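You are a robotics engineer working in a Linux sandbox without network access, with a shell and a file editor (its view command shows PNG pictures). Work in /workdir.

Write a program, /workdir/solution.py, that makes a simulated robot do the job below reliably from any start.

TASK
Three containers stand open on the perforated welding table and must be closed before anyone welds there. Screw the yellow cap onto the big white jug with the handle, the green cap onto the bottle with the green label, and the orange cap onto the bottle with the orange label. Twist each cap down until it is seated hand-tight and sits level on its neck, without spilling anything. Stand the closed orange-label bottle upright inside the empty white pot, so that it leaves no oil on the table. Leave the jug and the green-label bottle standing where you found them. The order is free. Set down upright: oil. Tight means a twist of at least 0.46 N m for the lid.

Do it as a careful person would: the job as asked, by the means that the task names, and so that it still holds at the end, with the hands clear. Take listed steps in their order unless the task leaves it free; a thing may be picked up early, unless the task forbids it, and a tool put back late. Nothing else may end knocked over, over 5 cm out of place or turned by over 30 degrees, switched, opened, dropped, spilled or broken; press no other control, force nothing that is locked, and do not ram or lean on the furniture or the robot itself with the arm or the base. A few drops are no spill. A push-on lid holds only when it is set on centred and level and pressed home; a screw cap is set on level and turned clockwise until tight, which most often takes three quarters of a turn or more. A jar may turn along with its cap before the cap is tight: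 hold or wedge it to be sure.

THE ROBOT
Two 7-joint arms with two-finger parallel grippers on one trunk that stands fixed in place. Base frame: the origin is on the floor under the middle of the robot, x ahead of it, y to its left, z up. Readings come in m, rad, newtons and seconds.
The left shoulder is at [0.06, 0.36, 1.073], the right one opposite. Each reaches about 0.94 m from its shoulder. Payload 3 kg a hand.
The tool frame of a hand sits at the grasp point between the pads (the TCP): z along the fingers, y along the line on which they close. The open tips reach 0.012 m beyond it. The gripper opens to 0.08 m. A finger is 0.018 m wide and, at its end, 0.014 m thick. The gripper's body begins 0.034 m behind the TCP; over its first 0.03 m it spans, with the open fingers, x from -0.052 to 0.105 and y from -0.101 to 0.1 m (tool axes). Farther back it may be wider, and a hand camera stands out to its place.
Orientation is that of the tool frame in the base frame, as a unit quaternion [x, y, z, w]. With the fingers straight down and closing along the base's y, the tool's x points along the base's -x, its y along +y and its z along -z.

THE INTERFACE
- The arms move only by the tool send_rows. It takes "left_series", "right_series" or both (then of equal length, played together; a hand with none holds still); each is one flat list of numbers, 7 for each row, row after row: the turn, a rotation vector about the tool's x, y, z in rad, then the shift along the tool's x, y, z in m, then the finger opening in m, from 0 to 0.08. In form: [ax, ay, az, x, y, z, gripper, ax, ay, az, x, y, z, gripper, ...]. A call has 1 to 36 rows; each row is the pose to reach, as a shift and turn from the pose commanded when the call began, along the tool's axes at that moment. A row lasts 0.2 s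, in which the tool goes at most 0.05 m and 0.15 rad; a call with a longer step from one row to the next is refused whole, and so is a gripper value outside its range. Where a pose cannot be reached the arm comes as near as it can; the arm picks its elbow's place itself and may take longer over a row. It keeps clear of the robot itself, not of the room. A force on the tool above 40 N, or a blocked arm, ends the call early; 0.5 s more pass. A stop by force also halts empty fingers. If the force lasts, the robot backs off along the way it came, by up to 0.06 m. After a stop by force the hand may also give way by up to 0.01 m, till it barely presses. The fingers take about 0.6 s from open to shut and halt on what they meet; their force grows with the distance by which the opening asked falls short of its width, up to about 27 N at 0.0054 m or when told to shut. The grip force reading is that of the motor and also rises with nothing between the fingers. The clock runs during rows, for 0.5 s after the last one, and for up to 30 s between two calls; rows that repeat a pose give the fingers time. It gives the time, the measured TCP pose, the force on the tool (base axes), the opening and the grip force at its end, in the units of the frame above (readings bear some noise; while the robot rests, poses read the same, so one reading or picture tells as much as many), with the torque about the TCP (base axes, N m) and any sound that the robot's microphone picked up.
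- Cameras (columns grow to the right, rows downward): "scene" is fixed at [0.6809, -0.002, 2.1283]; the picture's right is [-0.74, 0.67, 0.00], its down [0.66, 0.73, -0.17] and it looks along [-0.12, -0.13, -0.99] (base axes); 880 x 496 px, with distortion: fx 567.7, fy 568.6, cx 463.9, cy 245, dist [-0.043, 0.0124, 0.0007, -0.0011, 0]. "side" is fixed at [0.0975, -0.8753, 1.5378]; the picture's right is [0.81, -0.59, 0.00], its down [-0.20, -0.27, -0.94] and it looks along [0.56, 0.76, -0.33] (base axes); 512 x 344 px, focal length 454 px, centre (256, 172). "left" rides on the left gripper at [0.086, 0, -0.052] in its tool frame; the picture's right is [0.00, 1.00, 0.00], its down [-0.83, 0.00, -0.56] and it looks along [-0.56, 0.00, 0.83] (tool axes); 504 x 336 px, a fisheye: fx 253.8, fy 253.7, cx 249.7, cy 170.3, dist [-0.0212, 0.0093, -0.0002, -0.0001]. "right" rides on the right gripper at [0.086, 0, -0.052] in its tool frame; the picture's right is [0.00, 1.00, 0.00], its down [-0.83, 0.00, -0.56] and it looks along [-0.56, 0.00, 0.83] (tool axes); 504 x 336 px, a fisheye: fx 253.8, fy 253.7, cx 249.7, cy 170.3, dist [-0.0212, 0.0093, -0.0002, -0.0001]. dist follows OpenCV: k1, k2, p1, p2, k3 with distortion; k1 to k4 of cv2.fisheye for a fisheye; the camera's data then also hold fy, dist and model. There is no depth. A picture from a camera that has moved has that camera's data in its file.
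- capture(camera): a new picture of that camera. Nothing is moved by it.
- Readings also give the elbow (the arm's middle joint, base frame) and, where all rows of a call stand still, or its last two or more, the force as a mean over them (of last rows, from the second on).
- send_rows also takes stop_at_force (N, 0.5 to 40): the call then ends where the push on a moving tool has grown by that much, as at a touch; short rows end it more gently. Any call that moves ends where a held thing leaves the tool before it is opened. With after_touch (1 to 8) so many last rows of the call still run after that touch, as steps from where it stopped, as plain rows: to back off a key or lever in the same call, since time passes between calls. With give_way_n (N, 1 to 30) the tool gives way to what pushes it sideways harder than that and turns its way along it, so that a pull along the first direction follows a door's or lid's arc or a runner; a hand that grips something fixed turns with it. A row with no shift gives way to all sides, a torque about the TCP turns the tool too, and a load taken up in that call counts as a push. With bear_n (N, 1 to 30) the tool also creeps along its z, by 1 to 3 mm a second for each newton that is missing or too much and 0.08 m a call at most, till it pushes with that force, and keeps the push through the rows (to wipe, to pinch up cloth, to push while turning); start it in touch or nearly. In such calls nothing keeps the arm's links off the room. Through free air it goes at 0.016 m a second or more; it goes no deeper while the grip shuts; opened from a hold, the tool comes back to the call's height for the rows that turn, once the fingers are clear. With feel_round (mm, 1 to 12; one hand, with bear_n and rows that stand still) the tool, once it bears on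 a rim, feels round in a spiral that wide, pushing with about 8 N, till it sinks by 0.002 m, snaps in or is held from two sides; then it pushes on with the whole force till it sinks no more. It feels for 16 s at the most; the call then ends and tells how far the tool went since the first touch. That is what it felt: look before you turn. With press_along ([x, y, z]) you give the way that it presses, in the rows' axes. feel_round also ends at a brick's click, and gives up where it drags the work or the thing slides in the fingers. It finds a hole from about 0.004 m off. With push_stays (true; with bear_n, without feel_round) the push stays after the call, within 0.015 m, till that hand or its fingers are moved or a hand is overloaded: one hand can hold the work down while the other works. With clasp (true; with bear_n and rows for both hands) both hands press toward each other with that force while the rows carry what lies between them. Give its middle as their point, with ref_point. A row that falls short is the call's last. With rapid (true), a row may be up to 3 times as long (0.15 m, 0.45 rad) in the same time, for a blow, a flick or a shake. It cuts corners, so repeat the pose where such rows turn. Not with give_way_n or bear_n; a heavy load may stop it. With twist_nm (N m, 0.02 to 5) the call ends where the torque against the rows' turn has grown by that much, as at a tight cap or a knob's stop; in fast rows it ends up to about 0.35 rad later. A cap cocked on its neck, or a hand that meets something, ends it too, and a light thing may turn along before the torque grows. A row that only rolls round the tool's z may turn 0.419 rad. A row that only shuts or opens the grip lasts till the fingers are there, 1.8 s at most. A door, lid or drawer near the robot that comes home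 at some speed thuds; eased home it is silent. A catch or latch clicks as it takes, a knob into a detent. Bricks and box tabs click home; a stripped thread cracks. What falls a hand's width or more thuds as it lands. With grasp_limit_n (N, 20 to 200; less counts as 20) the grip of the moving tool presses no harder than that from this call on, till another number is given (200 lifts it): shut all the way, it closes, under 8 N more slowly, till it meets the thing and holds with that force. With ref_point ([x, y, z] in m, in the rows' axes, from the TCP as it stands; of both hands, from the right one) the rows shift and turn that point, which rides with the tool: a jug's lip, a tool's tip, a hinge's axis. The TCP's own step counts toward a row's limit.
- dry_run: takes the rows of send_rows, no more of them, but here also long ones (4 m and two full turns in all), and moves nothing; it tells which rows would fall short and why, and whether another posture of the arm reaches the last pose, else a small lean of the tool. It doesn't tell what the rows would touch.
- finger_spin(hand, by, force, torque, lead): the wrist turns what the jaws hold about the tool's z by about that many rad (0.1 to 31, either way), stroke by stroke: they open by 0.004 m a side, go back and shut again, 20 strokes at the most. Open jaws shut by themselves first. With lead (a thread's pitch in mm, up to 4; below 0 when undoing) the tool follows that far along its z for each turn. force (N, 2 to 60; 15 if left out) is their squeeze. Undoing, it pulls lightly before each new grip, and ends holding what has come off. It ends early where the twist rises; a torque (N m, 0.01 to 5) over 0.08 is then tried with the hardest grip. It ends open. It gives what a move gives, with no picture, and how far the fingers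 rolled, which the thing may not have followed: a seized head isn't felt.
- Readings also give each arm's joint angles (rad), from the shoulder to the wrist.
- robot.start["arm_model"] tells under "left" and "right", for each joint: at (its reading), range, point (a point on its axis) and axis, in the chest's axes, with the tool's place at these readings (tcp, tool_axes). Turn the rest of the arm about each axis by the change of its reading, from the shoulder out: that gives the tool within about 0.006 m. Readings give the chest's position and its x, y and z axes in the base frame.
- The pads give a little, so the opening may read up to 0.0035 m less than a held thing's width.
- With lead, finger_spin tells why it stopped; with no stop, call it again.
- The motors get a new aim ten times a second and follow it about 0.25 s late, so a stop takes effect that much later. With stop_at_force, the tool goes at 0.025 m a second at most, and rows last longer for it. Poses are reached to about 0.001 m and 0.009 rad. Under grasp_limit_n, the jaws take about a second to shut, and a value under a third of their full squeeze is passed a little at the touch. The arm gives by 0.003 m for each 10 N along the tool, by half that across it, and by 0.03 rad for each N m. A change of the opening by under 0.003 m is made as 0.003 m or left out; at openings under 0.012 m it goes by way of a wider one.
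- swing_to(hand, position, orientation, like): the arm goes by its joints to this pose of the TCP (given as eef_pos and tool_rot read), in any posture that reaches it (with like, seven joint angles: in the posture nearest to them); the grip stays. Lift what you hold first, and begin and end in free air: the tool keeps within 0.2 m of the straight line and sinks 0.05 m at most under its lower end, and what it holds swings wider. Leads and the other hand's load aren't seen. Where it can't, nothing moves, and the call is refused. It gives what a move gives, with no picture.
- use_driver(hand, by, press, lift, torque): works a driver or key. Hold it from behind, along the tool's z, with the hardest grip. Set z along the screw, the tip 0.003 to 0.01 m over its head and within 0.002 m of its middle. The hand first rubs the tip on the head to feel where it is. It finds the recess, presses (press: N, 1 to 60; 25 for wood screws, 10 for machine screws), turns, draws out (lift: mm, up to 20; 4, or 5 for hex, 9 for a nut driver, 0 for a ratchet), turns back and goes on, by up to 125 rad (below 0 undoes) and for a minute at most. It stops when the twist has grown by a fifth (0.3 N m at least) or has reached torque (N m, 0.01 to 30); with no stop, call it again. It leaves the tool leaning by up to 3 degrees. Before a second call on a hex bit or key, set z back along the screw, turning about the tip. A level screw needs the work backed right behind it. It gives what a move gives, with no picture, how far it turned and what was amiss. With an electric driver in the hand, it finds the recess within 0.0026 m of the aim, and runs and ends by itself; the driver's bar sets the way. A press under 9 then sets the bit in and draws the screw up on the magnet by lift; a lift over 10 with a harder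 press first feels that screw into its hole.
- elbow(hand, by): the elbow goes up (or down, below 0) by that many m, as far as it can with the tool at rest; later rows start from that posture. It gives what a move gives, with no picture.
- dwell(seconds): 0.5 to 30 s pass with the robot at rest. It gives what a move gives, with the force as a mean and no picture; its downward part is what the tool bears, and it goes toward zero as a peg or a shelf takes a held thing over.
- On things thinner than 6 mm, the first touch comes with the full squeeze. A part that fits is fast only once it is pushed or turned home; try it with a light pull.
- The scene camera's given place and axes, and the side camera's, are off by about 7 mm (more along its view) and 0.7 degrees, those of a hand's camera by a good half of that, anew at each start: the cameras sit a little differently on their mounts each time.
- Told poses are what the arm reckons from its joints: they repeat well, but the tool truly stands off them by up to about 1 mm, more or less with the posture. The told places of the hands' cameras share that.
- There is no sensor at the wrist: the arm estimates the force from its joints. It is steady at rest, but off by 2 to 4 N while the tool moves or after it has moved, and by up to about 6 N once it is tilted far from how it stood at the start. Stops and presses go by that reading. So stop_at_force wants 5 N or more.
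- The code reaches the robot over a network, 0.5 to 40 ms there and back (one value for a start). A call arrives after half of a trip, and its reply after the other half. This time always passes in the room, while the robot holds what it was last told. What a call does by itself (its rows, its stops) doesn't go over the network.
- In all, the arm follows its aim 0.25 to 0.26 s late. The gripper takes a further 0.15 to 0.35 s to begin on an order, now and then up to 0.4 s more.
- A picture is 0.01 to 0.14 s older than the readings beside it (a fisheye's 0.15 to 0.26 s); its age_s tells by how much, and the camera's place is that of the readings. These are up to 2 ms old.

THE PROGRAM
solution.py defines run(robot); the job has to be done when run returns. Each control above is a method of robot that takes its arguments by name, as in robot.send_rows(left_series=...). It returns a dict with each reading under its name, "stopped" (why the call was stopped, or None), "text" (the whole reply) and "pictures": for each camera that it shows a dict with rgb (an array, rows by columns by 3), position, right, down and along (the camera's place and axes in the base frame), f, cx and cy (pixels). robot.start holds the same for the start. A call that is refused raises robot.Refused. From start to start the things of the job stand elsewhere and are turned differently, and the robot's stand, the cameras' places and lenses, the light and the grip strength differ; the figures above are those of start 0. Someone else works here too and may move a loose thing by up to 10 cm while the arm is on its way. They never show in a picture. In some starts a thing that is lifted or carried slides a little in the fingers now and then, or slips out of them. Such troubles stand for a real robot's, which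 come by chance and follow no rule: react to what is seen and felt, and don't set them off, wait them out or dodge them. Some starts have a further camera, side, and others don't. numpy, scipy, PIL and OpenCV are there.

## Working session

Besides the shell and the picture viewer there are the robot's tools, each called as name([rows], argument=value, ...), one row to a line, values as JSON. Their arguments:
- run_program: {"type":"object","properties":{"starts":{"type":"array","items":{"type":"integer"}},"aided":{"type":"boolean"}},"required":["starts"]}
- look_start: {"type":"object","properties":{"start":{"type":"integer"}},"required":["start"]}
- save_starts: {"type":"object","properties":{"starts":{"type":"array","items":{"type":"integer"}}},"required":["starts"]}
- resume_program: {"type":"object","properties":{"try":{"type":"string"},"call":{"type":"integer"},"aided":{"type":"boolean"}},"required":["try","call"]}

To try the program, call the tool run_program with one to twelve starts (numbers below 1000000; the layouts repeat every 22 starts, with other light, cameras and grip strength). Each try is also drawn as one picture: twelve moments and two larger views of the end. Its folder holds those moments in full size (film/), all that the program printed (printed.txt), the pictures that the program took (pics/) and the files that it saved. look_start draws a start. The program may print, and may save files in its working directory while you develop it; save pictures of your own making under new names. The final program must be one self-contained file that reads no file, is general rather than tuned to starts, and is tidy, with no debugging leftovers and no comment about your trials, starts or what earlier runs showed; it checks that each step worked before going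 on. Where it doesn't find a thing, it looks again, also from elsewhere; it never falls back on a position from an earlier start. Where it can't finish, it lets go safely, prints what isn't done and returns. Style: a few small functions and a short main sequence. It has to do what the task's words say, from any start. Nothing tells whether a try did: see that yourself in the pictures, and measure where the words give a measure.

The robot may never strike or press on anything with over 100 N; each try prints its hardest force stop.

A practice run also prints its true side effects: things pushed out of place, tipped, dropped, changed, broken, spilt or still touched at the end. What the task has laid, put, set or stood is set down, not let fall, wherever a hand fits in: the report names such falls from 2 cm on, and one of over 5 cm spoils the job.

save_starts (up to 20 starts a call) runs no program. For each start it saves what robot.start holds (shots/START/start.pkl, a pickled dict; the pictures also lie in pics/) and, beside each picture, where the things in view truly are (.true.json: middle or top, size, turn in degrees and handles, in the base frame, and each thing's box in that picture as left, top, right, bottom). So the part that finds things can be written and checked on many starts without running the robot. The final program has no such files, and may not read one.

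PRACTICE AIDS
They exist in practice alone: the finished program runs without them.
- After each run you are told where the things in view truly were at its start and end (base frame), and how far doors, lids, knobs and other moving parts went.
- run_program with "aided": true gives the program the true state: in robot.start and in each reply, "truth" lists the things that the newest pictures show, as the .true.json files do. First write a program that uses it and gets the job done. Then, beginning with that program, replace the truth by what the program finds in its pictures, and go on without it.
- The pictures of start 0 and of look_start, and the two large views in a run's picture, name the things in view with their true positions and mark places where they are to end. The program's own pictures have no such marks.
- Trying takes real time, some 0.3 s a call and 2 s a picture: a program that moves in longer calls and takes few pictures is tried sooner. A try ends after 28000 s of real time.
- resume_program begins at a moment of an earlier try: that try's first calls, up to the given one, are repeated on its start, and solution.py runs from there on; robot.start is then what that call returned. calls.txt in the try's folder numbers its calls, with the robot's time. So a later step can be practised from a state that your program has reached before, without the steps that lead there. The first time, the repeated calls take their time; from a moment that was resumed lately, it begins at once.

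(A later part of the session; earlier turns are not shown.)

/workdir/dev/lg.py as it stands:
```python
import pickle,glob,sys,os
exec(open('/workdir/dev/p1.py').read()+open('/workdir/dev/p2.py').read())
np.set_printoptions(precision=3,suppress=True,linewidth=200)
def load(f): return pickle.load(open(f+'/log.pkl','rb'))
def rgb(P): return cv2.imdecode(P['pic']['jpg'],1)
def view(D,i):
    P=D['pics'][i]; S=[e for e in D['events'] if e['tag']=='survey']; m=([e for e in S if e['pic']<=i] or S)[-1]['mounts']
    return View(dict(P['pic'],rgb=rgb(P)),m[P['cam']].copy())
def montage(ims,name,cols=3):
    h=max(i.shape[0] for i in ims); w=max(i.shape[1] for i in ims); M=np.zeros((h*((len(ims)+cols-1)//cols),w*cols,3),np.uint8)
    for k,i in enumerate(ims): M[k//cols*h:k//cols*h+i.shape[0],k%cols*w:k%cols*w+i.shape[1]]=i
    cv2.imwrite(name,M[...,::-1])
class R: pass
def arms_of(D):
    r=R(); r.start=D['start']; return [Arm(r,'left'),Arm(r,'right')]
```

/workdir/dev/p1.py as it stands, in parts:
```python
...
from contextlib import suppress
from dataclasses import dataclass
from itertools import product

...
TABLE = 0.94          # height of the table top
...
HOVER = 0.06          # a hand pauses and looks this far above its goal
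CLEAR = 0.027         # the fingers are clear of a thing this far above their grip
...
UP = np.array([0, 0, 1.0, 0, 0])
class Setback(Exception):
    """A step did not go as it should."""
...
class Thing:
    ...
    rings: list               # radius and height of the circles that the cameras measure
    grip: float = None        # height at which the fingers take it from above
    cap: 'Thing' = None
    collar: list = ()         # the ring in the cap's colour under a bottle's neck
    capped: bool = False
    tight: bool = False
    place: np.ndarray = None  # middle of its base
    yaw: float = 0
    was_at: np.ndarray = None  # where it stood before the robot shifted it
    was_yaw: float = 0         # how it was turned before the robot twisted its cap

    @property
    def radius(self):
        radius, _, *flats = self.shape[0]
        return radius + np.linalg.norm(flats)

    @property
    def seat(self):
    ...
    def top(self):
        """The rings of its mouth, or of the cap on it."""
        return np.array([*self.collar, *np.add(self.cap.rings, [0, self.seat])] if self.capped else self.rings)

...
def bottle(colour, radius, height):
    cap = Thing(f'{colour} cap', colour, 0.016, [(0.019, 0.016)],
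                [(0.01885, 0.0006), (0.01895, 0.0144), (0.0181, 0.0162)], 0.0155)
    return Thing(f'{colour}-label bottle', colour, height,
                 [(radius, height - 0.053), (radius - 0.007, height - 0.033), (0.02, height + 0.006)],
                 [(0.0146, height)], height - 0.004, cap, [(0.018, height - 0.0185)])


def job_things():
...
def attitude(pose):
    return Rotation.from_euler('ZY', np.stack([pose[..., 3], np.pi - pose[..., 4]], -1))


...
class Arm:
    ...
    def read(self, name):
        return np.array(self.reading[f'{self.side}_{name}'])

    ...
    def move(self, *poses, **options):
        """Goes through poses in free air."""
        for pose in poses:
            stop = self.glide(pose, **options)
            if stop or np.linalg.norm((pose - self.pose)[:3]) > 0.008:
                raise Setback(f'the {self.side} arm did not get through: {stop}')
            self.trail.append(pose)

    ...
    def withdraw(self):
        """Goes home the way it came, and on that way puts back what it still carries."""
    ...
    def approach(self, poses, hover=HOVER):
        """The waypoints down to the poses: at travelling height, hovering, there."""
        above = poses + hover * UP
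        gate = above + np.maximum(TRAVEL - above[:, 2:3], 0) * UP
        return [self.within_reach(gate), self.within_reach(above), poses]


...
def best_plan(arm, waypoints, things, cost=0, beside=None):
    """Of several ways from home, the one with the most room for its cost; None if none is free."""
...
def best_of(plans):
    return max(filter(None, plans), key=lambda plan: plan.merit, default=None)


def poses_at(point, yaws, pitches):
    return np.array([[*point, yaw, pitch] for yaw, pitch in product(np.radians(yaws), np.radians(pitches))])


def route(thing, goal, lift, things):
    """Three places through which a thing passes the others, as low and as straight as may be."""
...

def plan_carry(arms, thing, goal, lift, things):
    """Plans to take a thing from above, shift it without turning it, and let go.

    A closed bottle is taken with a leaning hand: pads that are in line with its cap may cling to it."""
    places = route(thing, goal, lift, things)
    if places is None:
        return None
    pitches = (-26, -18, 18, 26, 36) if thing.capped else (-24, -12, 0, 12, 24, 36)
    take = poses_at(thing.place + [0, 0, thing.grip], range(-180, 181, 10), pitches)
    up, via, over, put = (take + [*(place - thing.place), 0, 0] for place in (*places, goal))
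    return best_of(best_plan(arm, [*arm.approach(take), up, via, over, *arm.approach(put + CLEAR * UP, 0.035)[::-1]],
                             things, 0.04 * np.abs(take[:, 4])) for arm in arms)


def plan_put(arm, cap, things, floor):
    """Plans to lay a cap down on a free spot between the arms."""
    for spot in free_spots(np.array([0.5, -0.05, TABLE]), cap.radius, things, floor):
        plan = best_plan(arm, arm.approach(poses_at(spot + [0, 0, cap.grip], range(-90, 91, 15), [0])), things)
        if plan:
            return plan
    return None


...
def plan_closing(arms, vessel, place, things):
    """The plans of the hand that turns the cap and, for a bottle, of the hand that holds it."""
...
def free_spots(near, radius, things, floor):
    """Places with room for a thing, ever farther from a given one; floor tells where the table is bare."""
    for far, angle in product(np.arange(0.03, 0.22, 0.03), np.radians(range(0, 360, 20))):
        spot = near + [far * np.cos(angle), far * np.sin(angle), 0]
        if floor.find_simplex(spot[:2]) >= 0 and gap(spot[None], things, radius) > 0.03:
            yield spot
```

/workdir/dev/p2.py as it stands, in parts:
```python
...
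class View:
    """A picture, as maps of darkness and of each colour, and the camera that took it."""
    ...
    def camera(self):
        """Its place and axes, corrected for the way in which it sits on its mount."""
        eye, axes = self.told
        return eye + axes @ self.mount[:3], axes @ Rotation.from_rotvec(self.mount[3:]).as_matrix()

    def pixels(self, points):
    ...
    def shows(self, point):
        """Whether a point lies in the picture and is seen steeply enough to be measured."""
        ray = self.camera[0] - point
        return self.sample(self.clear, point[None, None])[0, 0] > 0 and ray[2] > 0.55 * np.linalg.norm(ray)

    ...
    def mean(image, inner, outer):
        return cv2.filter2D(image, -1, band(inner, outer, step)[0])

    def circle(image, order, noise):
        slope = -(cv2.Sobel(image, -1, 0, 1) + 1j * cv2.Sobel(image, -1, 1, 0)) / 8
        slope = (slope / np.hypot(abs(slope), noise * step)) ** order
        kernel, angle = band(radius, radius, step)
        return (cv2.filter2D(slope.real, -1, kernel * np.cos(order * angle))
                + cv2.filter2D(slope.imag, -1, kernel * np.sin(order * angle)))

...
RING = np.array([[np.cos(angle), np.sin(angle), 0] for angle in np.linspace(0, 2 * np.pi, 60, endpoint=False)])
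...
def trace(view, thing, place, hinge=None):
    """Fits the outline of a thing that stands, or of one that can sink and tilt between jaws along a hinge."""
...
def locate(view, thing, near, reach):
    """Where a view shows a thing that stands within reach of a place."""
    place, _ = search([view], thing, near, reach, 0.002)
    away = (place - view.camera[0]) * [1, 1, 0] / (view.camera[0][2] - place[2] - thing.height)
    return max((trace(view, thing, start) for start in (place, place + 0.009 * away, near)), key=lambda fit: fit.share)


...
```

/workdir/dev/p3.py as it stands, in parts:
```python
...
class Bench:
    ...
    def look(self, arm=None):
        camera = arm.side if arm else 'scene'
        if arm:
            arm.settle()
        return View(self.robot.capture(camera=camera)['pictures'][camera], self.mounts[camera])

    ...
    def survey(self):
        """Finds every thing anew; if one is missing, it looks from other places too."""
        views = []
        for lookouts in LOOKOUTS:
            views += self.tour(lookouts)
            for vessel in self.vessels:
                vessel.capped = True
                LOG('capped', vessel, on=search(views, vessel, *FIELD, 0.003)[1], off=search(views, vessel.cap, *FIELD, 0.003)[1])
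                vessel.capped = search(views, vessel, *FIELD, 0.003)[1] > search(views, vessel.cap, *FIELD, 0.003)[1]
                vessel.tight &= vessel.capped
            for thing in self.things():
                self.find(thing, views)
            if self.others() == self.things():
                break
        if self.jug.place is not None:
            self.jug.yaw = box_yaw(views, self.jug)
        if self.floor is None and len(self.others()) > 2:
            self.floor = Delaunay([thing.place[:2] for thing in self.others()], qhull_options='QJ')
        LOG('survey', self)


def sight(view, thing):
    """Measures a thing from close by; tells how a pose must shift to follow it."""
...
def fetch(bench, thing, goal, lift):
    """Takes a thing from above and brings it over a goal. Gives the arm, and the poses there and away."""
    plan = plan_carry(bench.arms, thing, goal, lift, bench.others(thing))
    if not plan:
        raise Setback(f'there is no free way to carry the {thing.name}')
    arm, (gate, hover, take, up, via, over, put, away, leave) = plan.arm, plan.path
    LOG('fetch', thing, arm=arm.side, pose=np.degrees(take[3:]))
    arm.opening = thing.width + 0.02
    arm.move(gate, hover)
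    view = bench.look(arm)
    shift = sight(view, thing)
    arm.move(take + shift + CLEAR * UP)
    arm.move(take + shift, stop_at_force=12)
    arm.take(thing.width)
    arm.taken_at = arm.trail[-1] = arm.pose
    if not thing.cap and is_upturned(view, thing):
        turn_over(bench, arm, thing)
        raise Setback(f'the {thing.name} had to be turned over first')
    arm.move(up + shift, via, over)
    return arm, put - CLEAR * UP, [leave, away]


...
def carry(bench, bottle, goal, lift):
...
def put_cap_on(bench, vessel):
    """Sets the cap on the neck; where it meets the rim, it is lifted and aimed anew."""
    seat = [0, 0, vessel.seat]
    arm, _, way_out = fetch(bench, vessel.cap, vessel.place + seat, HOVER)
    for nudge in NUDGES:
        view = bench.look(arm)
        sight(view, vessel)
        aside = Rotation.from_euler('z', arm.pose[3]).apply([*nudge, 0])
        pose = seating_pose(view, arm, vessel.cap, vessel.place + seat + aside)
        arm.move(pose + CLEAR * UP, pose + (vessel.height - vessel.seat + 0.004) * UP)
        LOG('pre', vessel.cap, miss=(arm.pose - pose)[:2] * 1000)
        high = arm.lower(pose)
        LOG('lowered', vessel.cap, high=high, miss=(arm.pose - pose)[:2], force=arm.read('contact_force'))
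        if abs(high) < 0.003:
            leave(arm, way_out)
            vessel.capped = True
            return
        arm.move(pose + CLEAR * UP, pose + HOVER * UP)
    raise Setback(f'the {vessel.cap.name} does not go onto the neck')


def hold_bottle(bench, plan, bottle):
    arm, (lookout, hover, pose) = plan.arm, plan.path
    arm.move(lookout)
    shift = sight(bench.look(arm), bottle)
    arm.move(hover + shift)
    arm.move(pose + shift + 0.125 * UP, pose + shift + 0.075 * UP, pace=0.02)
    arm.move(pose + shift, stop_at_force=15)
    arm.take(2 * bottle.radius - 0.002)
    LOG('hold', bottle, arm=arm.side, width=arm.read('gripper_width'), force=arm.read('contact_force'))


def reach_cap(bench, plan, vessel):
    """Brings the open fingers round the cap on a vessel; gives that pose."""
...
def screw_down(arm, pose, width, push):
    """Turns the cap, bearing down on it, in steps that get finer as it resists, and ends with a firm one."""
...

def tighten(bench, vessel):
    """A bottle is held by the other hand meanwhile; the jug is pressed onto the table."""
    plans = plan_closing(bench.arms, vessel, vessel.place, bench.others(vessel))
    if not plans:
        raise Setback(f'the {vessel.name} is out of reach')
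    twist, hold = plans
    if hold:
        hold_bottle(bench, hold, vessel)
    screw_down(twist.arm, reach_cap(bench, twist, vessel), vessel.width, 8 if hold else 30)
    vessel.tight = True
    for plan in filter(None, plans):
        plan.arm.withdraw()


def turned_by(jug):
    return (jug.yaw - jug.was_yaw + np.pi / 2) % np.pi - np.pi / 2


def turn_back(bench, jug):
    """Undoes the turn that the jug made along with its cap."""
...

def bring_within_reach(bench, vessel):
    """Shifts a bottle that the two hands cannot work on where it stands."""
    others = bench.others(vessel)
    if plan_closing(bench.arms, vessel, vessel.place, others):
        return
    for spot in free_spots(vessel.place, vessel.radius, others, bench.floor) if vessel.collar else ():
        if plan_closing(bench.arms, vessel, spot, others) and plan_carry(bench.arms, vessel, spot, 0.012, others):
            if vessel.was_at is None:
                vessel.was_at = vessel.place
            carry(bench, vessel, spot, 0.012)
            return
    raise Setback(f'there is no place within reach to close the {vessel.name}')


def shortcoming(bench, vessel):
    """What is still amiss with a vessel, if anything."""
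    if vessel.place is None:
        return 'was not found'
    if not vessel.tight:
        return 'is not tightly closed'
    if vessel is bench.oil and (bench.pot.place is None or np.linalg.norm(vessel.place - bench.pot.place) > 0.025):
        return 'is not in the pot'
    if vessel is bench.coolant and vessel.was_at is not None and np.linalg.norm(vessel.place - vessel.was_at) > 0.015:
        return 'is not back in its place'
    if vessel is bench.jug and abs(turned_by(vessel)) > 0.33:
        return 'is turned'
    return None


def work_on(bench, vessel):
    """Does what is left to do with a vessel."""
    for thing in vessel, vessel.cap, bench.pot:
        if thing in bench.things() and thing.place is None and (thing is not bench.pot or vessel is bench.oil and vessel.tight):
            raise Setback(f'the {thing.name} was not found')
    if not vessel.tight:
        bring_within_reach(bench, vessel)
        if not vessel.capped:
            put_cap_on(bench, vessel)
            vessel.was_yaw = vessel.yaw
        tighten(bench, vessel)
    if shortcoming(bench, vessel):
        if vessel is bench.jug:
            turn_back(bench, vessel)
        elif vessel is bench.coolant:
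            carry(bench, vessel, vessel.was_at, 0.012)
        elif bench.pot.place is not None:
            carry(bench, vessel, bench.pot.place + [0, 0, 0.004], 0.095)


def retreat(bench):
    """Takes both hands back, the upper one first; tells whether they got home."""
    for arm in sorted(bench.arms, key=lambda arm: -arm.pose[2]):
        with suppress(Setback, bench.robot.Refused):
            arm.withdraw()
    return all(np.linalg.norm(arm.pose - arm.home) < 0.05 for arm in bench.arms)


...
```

View /workdir/dev/m.png

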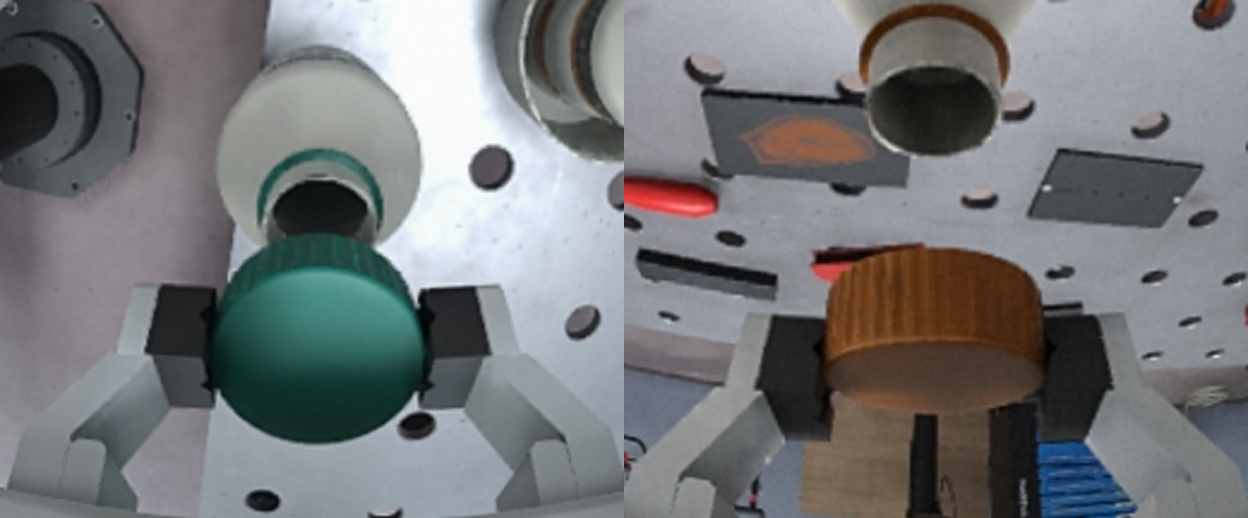

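```bash
cd /workdir/dev; cp p1.py p1_038.py; cp p3.py p3_038.py; python3 - <<'E'
import re
p=open('p1.py').read()
p=p.replace("from dataclasses import dataclass\n","from dataclasses import dataclass, replace\n")
p=p.replace("    was_at: np.ndarray = None  # where it stood before the robot shifted it\n","    was_at: np.ndarray = None  # where it stood when the robot first took it\n")
old=p[p.index("def plan_carry("):p.index("def plan_put(")]
new='''def plan_carry(arms, thing, goal, lift, things):
    """Plans to take a thing from above, shift it without turning it, and let go.

    A closed bottle is taken with a leaning hand: pads that are in line with its cap may cling to it.
    A cap may rise aslant, and it pauses where it does not hide its goal from the hand's camera."""
    places = route(thing, goal, lift, things)
    if places is None:
        return None
    pitches = (-26, -18, 18, 26, 36) if thing.capped else (-24, -12, 0, 12, 24, 36)
    take = poses_at(thing.place + [0, 0, thing.grip], range(-180, 181, 10), pitches)
    up, via, over, put = (take + [*(place - thing.place), 0, 0] for place in (*places, goal))
    if not thing.cap:
        over[:, :2] -= HOVER * attitude(over).as_matrix()[:, :2, 2] * (over[:, 4:] < 0)
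    plans = []
    for arm in arms:
        rise = [up, via] if thing.cap else map(arm.within_reach, (up, via))
        way = [*arm.approach(take), *rise, over, *arm.approach(put + CLEAR * UP, 0.035)[::-1]]
        plans.append(best_plan(arm, way, things, 0.04 * np.abs(take[:, 4])))
    return best_of(plans)


'''
p=p.replace(old,new)
open('p1.py','w').write(p)

p=open('p3.py').read()
p=p.replace('''    arm.taken_at = arm.trail[-1] = arm.pose
''','''    arm.taken_at = arm.trail[-1] = arm.pose
    if thing.was_at is None:
        thing.was_at = thing.place
''')
p=p.replace('''    arm, _, way_out = fetch(bench, vessel.cap, vessel.place + seat, HOVER)
''','''    arm, _, way_out = fetch(bench, vessel.cap, vessel.place + seat, HOVER)
    over = arm.trail[-1]
''')
p=p.replace("        arm.move(pose + CLEAR * UP, pose + HOVER * UP)\n","        arm.move(pose + CLEAR * UP, over)\n")
p=p.replace('''            vessel.capped = True
            return
''','''            vessel.capped, vessel.was_yaw = True, vessel.yaw
            return
''')
p=p.replace('''def hold_bottle(bench, plan, bottle):
    arm, (lookout, hover, pose) = plan.arm, plan.path
    arm.move(lookout)
    shift = sight(bench.look(arm), bottle)
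''','''def hold_bottle(bench, plan, bottle, planned_place):
    arm, (lookout, hover, pose) = plan.arm, plan.path
    arm.move(lookout)
    sight(bench.look(arm), bottle)
    shift = np.r_[bottle.place - planned_place, 0, 0]
''')
old=p[p.index("def tighten("):p.index("def turned_by(")]
new='''def plan_at(bench, vessel, place):
    """The plans for closing a vessel at a place, if its cap can be brought there."""
    others, seat = bench.others(vessel, vessel.cap), place + [0, 0, vessel.seat]
    if vessel.capped or plan_carry(bench.arms, vessel.cap, seat, HOVER, [replace(vessel, place=place), *others]):
        return plan_closing(bench.arms, vessel, place, others)
    return None


def make_ready(bench, vessel):
    """Gives the plans for closing a vessel; an open bottle that stands awkwardly is shifted first."""
    others, plans = bench.others(vessel), plan_at(bench, vessel, vessel.place)
    if plans:
        return plans
    if vessel.collar and not vessel.capped:
        for spot in free_spots(vessel.place, vessel.radius, others, bench.floor):
            plans = plan_at(bench, vessel, spot)
            if plans and plan_carry(bench.arms, vessel, spot, 0.012, others):
                carry(bench, vessel, spot, 0.012)
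                return plans
    raise Setback(f'there is no free way to close the {vessel.name}')


def close(bench, vessel):
    """While its cap is turned, a bottle is held by the other hand, and the jug is pressed onto the table."""
    twist, hold = make_ready(bench, vessel)
    planned_place = vessel.place
    if not vessel.capped:
        put_cap_on(bench, vessel)
    if hold:
        hold_bottle(bench, hold, vessel, planned_place)
    screw_down(twist.arm, reach_cap(bench, twist, vessel), vessel.width, 8 if hold else 30)
    vessel.tight = True
    for plan in filter(None, (twist, hold)):
        plan.arm.withdraw()


'''
p=p.replace(old,new)
old=p[p.index("def bring_within_reach("):p.index("def shortcoming(")]
p=p.replace(old,'')
p=p.replace('''        bring_within_reach(bench, vessel)
        if not vessel.capped:
            put_cap_on(bench, vessel)
            vessel.was_yaw = vessel.yaw
        tighten(bench, vessel)
''','''        close(bench, vessel)
''')
open('p3.py','w').write(p)
E
diff p3_038.py p3.py | head -150; (OMP_NUM_THREADS=1 python3 tp.py 0 1 2 3 4 5 6 7 8 9 10 > o1.txt & OMP_NUM_THREADS=1 python3 tp.py 11 12 13 14 15 16 17 18 19 20 21 > o2.txt; wait); cat o1.txt o2.txt
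```

```text
134a135,136
>     if thing.was_at is None:
>         thing.was_at = thing.place
177a180
>     over = arm.trail[-1]
189c192
<             vessel.capped = True
---
>             vessel.capped, vessel.was_yaw = True, vessel.yaw
191c194
<         arm.move(pose + CLEAR * UP, pose + HOVER * UP)
---
>         arm.move(pose + CLEAR * UP, over)
195c198
< def hold_bottle(bench, plan, bottle):
---
> def hold_bottle(bench, plan, bottle, planned_place):
198c201,202
<     shift = sight(bench.look(arm), bottle)
---
>     sight(bench.look(arm), bottle)
>     shift = np.r_[bottle.place - planned_place, 0, 0]
252,257c256,283
< def tighten(bench, vessel):
<     """A bottle is held by the other hand meanwhile; the jug is pressed onto the table."""
<     plans = plan_closing(bench.arms, vessel, vessel.place, bench.others(vessel))
<     if not plans:
<         raise Setback(f'the {vessel.name} is out of reach')
<     twist, hold = plans
---
> def plan_at(bench, vessel, place):
>     """The plans for closing a vessel at a place, if its cap can be brought there."""
>     others, seat = bench.others(vessel, vessel.cap), place + [0, 0, vessel.seat]
>     if vessel.capped or plan_carry(bench.arms, vessel.cap, seat, HOVER, [replace(vessel, place=place), *others]):
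>         return plan_closing(bench.arms, vessel, place, others)
>     return None
> 
> 
> def make_ready(bench, vessel):
>     """Gives the plans for closing a vessel; an open bottle that stands awkwardly is shifted first."""
>     others, plans = bench.others(vessel), plan_at(bench, vessel, vessel.place)
>     if plans:
>         return plans
>     if vessel.collar and not vessel.capped:
>         for spot in free_spots(vessel.place, vessel.radius, others, bench.floor):
>             plans = plan_at(bench, vessel, spot)
>             if plans and plan_carry(bench.arms, vessel, spot, 0.012, others):
>                 carry(bench, vessel, spot, 0.012)
>                 return plans
>     raise Setback(f'there is no free way to close the {vessel.name}')
> 
> 
> def close(bench, vessel):
>     """While its cap is turned, a bottle is held by the other hand, and the jug is pressed onto the table."""
>     twist, hold = make_ready(bench, vessel)
>     planned_place = vessel.place
>     if not vessel.capped:
>         put_cap_on(bench, vessel)
259c285
<         hold_bottle(bench, hold, vessel)
---
>         hold_bottle(bench, hold, vessel, planned_place)
262c288
<     for plan in filter(None, plans):
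---
>     for plan in filter(None, (twist, hold)):
282,295d307
< def bring_within_reach(bench, vessel):
<     """Shifts a bottle that the two hands cannot work on where it stands."""
<     others = bench.others(vessel)
<     if plan_closing(bench.arms, vessel, vessel.place, others):
<         return
<     for spot in free_spots(vessel.place, vessel.radius, others, bench.floor) if vessel.collar else ():
<         if plan_closing(bench.arms, vessel, spot, others) and plan_carry(bench.arms, vessel, spot, 0.012, others):
<             if vessel.was_at is None:
<                 vessel.was_at = vessel.place
<             carry(bench, vessel, spot, 0.012)
<             return
<     raise Setback(f'there is no place within reach to close the {vessel.name}')
< 
< 
317,321c329
<         bring_within_reach(bench, vessel)
<         if not vessel.capped:
<             put_cap_on(bench, vessel)
<             vessel.was_yaw = vessel.yaw
<         tighten(bench, vessel)
---
>         close(bench, vessel)
 0  | c:r0/0(11) t:r135/0(27) | mv[-11 -10] r20/12(1) c:r30/0(11) t:r150/0(11) h:l-165/-90(10) pot:r40/36(-2) | c:l-50/0(9) t:r165/0(25) h:l-150/-90(18) 5s
 1  | c:NONE t:r135/0(26) | c:r10/12(1) t:r60/0(15) h:l-165/-90(9) pot:l-20/26(9) | c:l-80/-24(-9) t:l90/0(27) h:r180/-90(15) 3s
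 2  | c:r-10/0(11) t:r120/0(27) | mv[-6  0] r10/0(27) c:r20/0(12) t:r150/0(26) h:l-195/-90(-6) pot:r50/18(13) | c:r40/0(4) t:r165/0(25) h:l-150/-90(18) 6s
 3  | c:r-20/0(11) t:r120/0(28) | c:r30/0(12) t:r165/0(26) h:l-150/-90(14) pot:l-20/18(16) | c:l-130/-12(-7) t:l75/0(21) h:r195/-90(-1) 4s
 4  | c:r-10/0(12) t:r135/0(29) | c:r30/0(11) t:r150/0(26) h:l-165/-90(11) pot:l-20/18(16) | c:l-60/0(6) t:l75/0(22) h:r195/-90(6) 4s
 5  | c:r-10/0(11) t:r135/0(28) | mv[-2 -3] l-40/0(26) c:r40/12(1) t:l60/0(5) h:r-90/-90(-5) pot:l-40/18(13) | c:r30/0(2) t:r165/0(26) h:l-135/-90(19) 5s
 6  | c:r-20/0(10) t:r105/0(26) | c:r30/0(11) t:r150/0(23) h:l-180/-90(9) pot:r50/18(13) | mv[-3  1] l-30/12(18) c:l-30/12(1) t:l75/0(21) h:r195/-90(-12) back:l-30/18(13) 5s
 7  | c:r-20/0(12) t:r135/0(29) | c:r20/0(13) t:r165/0(27) h:l-165/-90(12) pot:l-10/18(16) | c:r80/24(-8) t:l75/0(27) h:r-45/-90(22) 5s
 8  | c:r0/0(9) t:r120/0(26) | c:r20/0(11) t:r60/0(20) h:l-180/-90(10) pot:l-10/26(10) | mv[-3  1] l-20/0(26) c:l-20/0(11) t:l75/0(24) h:r195/-90(10) back:l-20/18(14) 6s
 9  | c:r-10/0(9) t:r105/0(23) | mv[-6 -2] r30/24(9) c:r30/12(1) t:r150/0(22) h:l-195/-90(-14) pot:l-40/36(0) | mv[-2  3] l-30/12(18) c:l-30/12(1) t:l75/0(20) h:r180/-90(13) back:l-30/18(13) 7s
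10  | c:r-10/12(-1) t:r105/0(22) | mv[-7  6] l-30/24(9) c:l-30/12(1) t:l75/0(20) h:r180/-90(-7) pot:l-30/18(13) | c:l-30/0(12) t:l90/0(26) h:r210/-90(7) 6s
11  | c:r0/0(11) t:r150/0(28) | c:l-30/0(11) t:r165/0(21) h:l-135/-90(15) pot:l0/18(16) | c:l-30/0(6) t:l105/0(28) h:r180/-90(14) 5s
12  | c:r0/0(10) t:r120/0(26) | c:r20/12(-5) t:r150/0(23) h:l-180/-90(9) pot:l-10/26(10) | mv[-6 -2] l-20/12(18) c:l-10/12(1) t:l75/0(22) h:r195/-90(-8) back:l-20/18(14) 5s
13  | c:r0/12(2) t:r150/0(29) | c:l-10/0(11) t:r180/0(24) h:l-135/-90(16) pot:l10/18(16) | mv[-8 -3] l-10/0(28) c:l-10/0(13) t:l90/0(26) h:r195/-90(12) back:l-10/18(15) 7s
14  | c:r-20/0(11) t:r120/0(28) | c:r30/0(13) t:r165/0(27) h:l-150/-90(15) pot:l0/18(16) | c:l-30/0(11) t:l75/0(25) h:r-75/-90(19) 5s
15  | c:r-20/0(9) t:r90/0(25) | mv[-14 -12] r30/12(1) c:r60/0(8) t:r165/0(11) h:l-165/-90(9) pot:r50/18(14) | c:r50/0(4) t:r165/0(25) h:l-150/-90(18) 5s
16  | c:r10/12(-3) t:r150/0(28) | mv[-2  3] r30/0(23) c:r70/0(10) t:l45/0(4) h:r150/-90(6) pot:l-40/18(16) | c:r70/0(10) t:l90/0(18) h:r165/-90(18) 5s
17  | c:r-10/0(11) t:r120/0(27) | c:r30/0(11) t:r165/0(26) h:l-165/-90(12) pot:l-10/18(16) | c:l-30/0(11) t:l75/0(25) h:r195/-90(12) 5s
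18  | c:r0/0(9) t:r120/0(26) | c:r20/0(11) t:r165/0(25) h:l-150/-90(12) pot:l0/18(16) | c:l-30/0(11) t:l75/0(23) h:r165/-90(16) 4s
19  | c:r-10/0(11) t:r135/0(28) | c:r30/0(11) t:r150/0(25) h:l-165/-90(-8) pot:l-20/18(16) | c:r40/0(11) t:r165/0(25) h:l-135/-90(19) 5s
20  | c:r0/0(12) t:r150/0(29) | c:r40/0(11) t:r165/0(25) h:l-135/-90(15) pot:l0/18(16) | c:r70/0(1) t:l90/0(28) h:r-45/-90(20) 5s
21  | c:r-10/0(11) t:r135/0(28) | c:r30/0(11) t:r165/0(13) h:l-165/-90(-2) pot:l-30/18(13) | c:r30/0(8) t:r165/0(24) h:l-135/-90(19) 4s
```

```bash
cd /workdir/dev; python3 - <<'E'
p=open('p3.py').read()
p=p.replace('''            vessel.capped, vessel.was_yaw = True, vessel.yaw
''','''            vessel.capped = True
''')
p=p.replace('''    if not vessel.capped:
        put_cap_on(bench, vessel)
    if hold:''','''    if not vessel.capped:
        vessel.was_yaw = vessel.yaw
        put_cap_on(bench, vessel)
    if hold:''')
old=p[p.index("def work_on("):p.index("def retreat(")]
new='''def require(*things):
    for thing in things:
        if thing.place is None:
            raise Setback(f'the {thing.name} was not found')


def work_on(bench, vessel):
    """Does what is left to do with a vessel."""
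    require(vessel, vessel if vessel.capped else vessel.cap)
    if not vessel.tight:
        close(bench, vessel)
    if shortcoming(bench, vessel):
        if vessel is bench.jug:
            turn_back(bench, vessel)
        elif vessel is bench.coolant:
            carry(bench, vessel, vessel.was_at, 0.012)
        else:
            require(bench.pot)
            carry(bench, vessel, bench.pot.place + [0, 0, 0.004], 0.095)


'''
p=p.replace(old,new)
open('p3.py','w').write(p)
E
cat > a6.py <<'E'
import pickle,glob,numpy as np,collections
N={'jug':'grease remover jug','green-label bottle':'coolant','orange-label bottle':'gear','pot':'drip pot'}
S=collections.defaultdict(list); Y=[]
for f in sorted(glob.glob('/workdir/runs/0[23]*_start*/log.pkl')):
    D=pickle.load(open(f,'rb'))
    if 'events' not in D or int(f.split('/')[-2][:3])<27: continue
    for e in D['events']:
        if e['tag']!='survey' or 'places' not in e: continue
        tr={}
        for P in D['pics'][max(e['pic']-8,0):e['pic']+1]:
            for t in P['truth'] or []: tr[t['name']]=t
        for k,v in e['places'].items():
            if k in N:
                t=[t for n,t in tr.items() if n.startswith(N[k])]
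                if not t: continue
                cp=e['capped'][['jug','orange-label bottle','green-label bottle'].index(k)] if k!='pot' else False
                err=np.inf if v is None else np.linalg.norm(v[:2]-t[0].get('centre',t[0].get('top'))[:2])*1000
                S[k,bool(cp)].append((round(err,1),f.split('/')[-2],round(e['t'])))
                if k=='jug': Y.append((round(abs((np.degrees(e['yaw'])-t[0]['yaw']+90)%180-90)),f.split('/')[-2],round(e['t'])))
for k,v in S.items():
    v=sorted(v); print(k,len(v),'med',v[len(v)//2][0],'p95',v[int(len(v)*.95)][0],[(float(a),b,c) for a,b,c in v[-12:]])
Y.sort(); print(Y[len(Y)//2],Y[-14:])
E
python3 a6.py
```

```text
('pot', False) 249 med 1.2 p95 2.3 [(2.3, '028_start68', 291), (2.3, '028_start68', 419), (2.3, '029_start101', 288), (2.3, '038_start138', 96), (2.3, '038_start141', 41), (2.4, '029_start101', 37), (2.4, '038_start141', 436), (2.7, '035_start122', 71), (2.9, '030_start122', 189), (3.0, '030_start122', 40), (3.1, '037_start122', 39), (3.4, '036_start122', 40)]
('green-label bottle', False) 220 med 0.8 p95 1.6 [(1.6, '028_start77', 164), (1.6, '028_start77', 286), (1.6, '028_start77', 350), (1.6, '029_start95', 286), (1.6, '038_start138', 96), (1.7, '030_start120', 430), (1.7, '037_start120', 39), (1.9, '027_start69', 35), (1.9, '028_start70', 37), (1.9, '028_start77', 41), (1.9, '028_start77', 101), (2.4, '038_start138', 39)]
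('orange-label bottle', False) 167 med 0.7 p95 1.5 [(1.5, '028_start70', 352), (1.5, '028_start70', 414), (1.5, '028_start77', 350), (1.5, '029_start101', 37), (1.5, '029_start92', 38), (1.6, '028_start70', 98), (1.6, '028_start70', 286), (1.6, '029_start92', 280), (1.6, '029_start95', 38), (1.6, '029_start95', 286), (1.7, '028_start70', 37), (1.7, '028_start77', 41)]
('jug', False) 176 med 0.9 p95 10.3 [(4.9, '035_start122', 71), (7.6, '038_start141', 95), (7.6, '038_start141', 354), (10.3, '038_start133', 483), (10.4, '038_start133', 42), (10.6, '038_start133', 364), (10.6, '038_start133', 408), (10.6, '038_start133', 726), (10.7, '038_start133', 86), (10.7, '038_start133', 308), (10.8, '038_start133', 770), (10.9, '038_start133', 812)]
('jug', True) 77 med 1.0 p95 2.0 [(1.6, '030_start130', 564), (1.7, '038_start135', 556), (1.7, '038_start135', 855), (1.7, '038_start135', 921), (1.8, '038_start139', 523), (1.9, '038_start135', 974), (1.9, '038_start135', 1039), (1.9, '038_start139', 772), (2.0, '038_start139', 597), (2.2, '038_start147', 786), (2.5, '038_start139', 841), (2.7, '030_start128', 393)]
('orange-label bottle', True) 86 med 1.2 p95 2.7 [(2.2, '038_start142', 822), (2.3, '038_start133', 812), (2.3, '038_start136', 580), (2.5, '030_start120', 677), (2.5, '038_start133', 726), (2.5, '038_start136', 758), (2.7, '030_start120', 430), (2.7, '038_start133', 770), (2.8, '038_start133', 483), (2.9, '030_start120', 608), (2.9, '038_start133', 666), (3.1, '030_start120', 743)]
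('green-label bottle', True) 33 med 0.8 p95 14.6 [(1.0, '030_start120', 608), (1.0, '030_start120', 677), (1.1, '030_start121', 636), (1.1, '030_start130', 564), (1.2, '038_start147', 786), (1.3, '038_start138', 697), (1.5, '030_start126', 601), (1.6, '030_start123', 622), (10.9, '038_start135', 855), (14.5, '038_start135', 921), (14.6, '038_start135', 974), (15.7, '038_start135', 1039)]
(2, '038_start138', 697) [(8, '038_start147', 38), (9, '030_start120', 430), (10, '036_start122', 40), (10, '038_start133', 42), (10, '038_start133', 86), (10, '038_start133', 308), (10, '038_start133', 364), (10, '038_start133', 408), (10, '038_start133', 483), (10, '038_start133', 726), (10, '038_start133', 770), (10, '038_start133', 812), (12, '035_start122', 71), (21, '030_start120', 608)]
```

```bash
cd /workdir/dev; python3 rep.py '038_start141' sight | grep jug; cat > a7.py <<'E'
from lg import *
import sys
ims=[]
for name,k in (('038_start133',0),('038_start141',1)):
    D=load('/workdir/runs/'+name); e=[e for e in D['events'] if e['tag']=='survey'][k]
    fe=[x for x in D['events'] if x['tag']=='find' and x['name']=='jug' and x['t']==e['t']][-1]
    jug=job_things()[0]; tr=[t for t in D['start']['truth'] if 'jug' in t['name']][0]; T=np.array([*tr['centre'][:2],TABLE])
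    print(name,'search',(fe['place']-T)*1000,fe['score'],fe['n'])
    views=[view(D,i) for i in range(e['pic']-8,e['pic']+1)]
    for v in views:
        m=[0,0,jug.top[:,1].mean()]
        if v.shows(fe['place']+m):
            f=locate(v,jug,fe['place'],0.01); g=trace(v,jug,T)
            print(' cam',v.camera[0].round(2),(f.place-T)[:2]*1000,'%.2f %.1f'%(f.share,f.swell*1000),'| from truth',(g.place-T)[:2]*1000,'%.2f %.1f'%(g.share,g.swell*1000))
            c=v.pixels((T+m)[None,None])[0,0]; r=int(0.05/np.linalg.norm(v.camera[0]-T-m)*v.lens['f'])
            z=300/(2*r); M=np.array([[z,0,150-z*c[0]],[0,z,150-z*c[1]]])
            im=cv2.warpAffine(v.lens['rgb'],M,(300,300),flags=cv2.INTER_CUBIC)
            for pl,col in ((f.place,(255,0,0)),(T,(0,255,0))):
                for p in v.pixels(pl+m+0.0208*RING)[::3]: cv2.circle(im,tuple((M@[*p,1]).round().astype(int).tolist()),1,col,-1)
            ims.append(im)
montage(ims,'m.png',4)
E
OMP_NUM_THREADS=1 python3 a7.py
```

```text
 459 c354 p47 sight jug [-0.2 -1.8] sh 0.91 sw 0.2
 476 c369 p48 sight jug [0.1 2.5] sh 0.85 sw 0.1
 884 c704 p82 sight jug [ 0.2 -0.1] sh 0.83 sw -0.0
038_start133 search [-3.  2.  0.] 0.4688792667498684 2
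 cam [0.68 0.23 2.1 ] [-0.985  0.422] 0.73 0.2 | from truth [-1.023  0.44 ] 0.72 0.2
 cam [ 0.5  -0.28  1.42] [-10.305  -0.433] 0.72 0.2 | from truth [ 0.318 -0.67 ] 0.67 0.1
038_start141 search [-1.  2.  0.] 0.5176275745518628 3
 cam [0.83 0.15 2.19] [0.648 0.837] 0.77 0.4 | from truth [0.618 0.834] 0.77 0.4
 cam [ 0.53 -0.51  1.47] [-7.711  0.836] 0.80 0.1 | from truth [0.346 0.325] 0.69 0.1
 cam [ 0.5  -0.28  1.42] [-11.051  13.637] 0.87 -1.0 | from truth [ 1.075 -0.344] 0.66 0.0
```

View /workdir/dev/m.png

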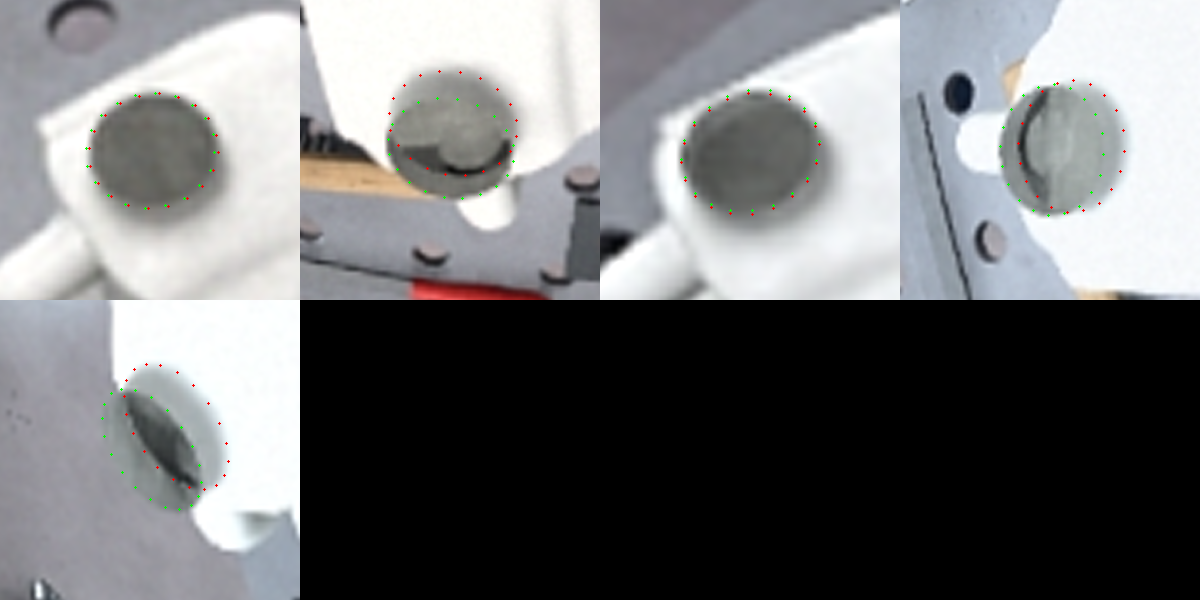

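```bash
cd /workdir/dev; cat > a8.py <<'E'
from lg import *
# collect open-jug views with truth
out=[]; seen=set()
for f in sorted(glob.glob('/workdir/runs/0[23]*_start*/log.pkl'))[::-1]:
    name=f.split('/')[-2]
    if int(name[:3])<26 or name[4:] in seen: continue
    D=pickle.load(open(f,'rb'))
    if 'events' not in D: continue
    S=[e for e in D['events'] if e['tag']=='survey' and 'places' in e]
    tr=[t for t in D['start'].get('truth') or [] if 'jug' in t['name']]
    if not S or S[0]['capped'][0] or not tr: continue
    seen.add(name[4:]); T=np.array([*tr[0]['centre'][:2],TABLE]); e=S[0]; m=S[-1]['mounts']
    idx=[(i,'survey') for i in range(max(e['pic']-8,0),e['pic']+1)]
    E=D['events']
    idx+=[(x['pic'],'close') for x,y in zip(E,E[1:]) if x['tag']=='sight' and x['name']=='jug' and y['tag']=='inhand'][:1]
    for i,kind in idx:
        P=D['pics'][i]; v=View(dict(P['pic'],rgb=rgb(P)),m[P['cam']].copy())
        if kind=='close' or v.shows(T+[0,0,0.255]): out.append(dict(name=name,kind=kind if P['cam']!='scene' else 'scene',pic=P['pic'],mount=v.mount,T=T))
pickle.dump(out,open('jugviews.pkl','wb')); print(len(seen),{k:sum(o['kind']==k for o in out) for k in('scene','survey','close')})
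ims=[]
for o in [o for o in out if o['kind']=='close'][:24]:
    v=View(dict(o['pic'],rgb=rgb(o)),o['mount']); T=o['T']; m=np.array([0,0,0.2558])
    c=v.pixels((T+m)[None,None])[0,0]; r=int(0.042/np.linalg.norm(v.camera[0]-T-m)*v.lens['f'])
    z=210/(2*r); M=np.array([[z,0,105-z*c[0]],[0,z,105-z*c[1]]])
    im=cv2.warpAffine(v.lens['rgb'],M,(210,210),flags=cv2.INTER_CUBIC)
    for h,col in ((0.2558,(0,255,0)),(0.247,(255,0,0))):
        for p in v.pixels(T+[0,0,h]+0.0208*RING)[::4]: cv2.circle(im,tuple((M@[*p,1]).round().astype(int).tolist()),1,col,-1)
    ims.append(im)
montage(ims,'m.png',6)
E
OMP_NUM_THREADS=1 python3 a8.py
```

```text
46 {'scene': 46, 'survey': 120, 'close': 27}
```

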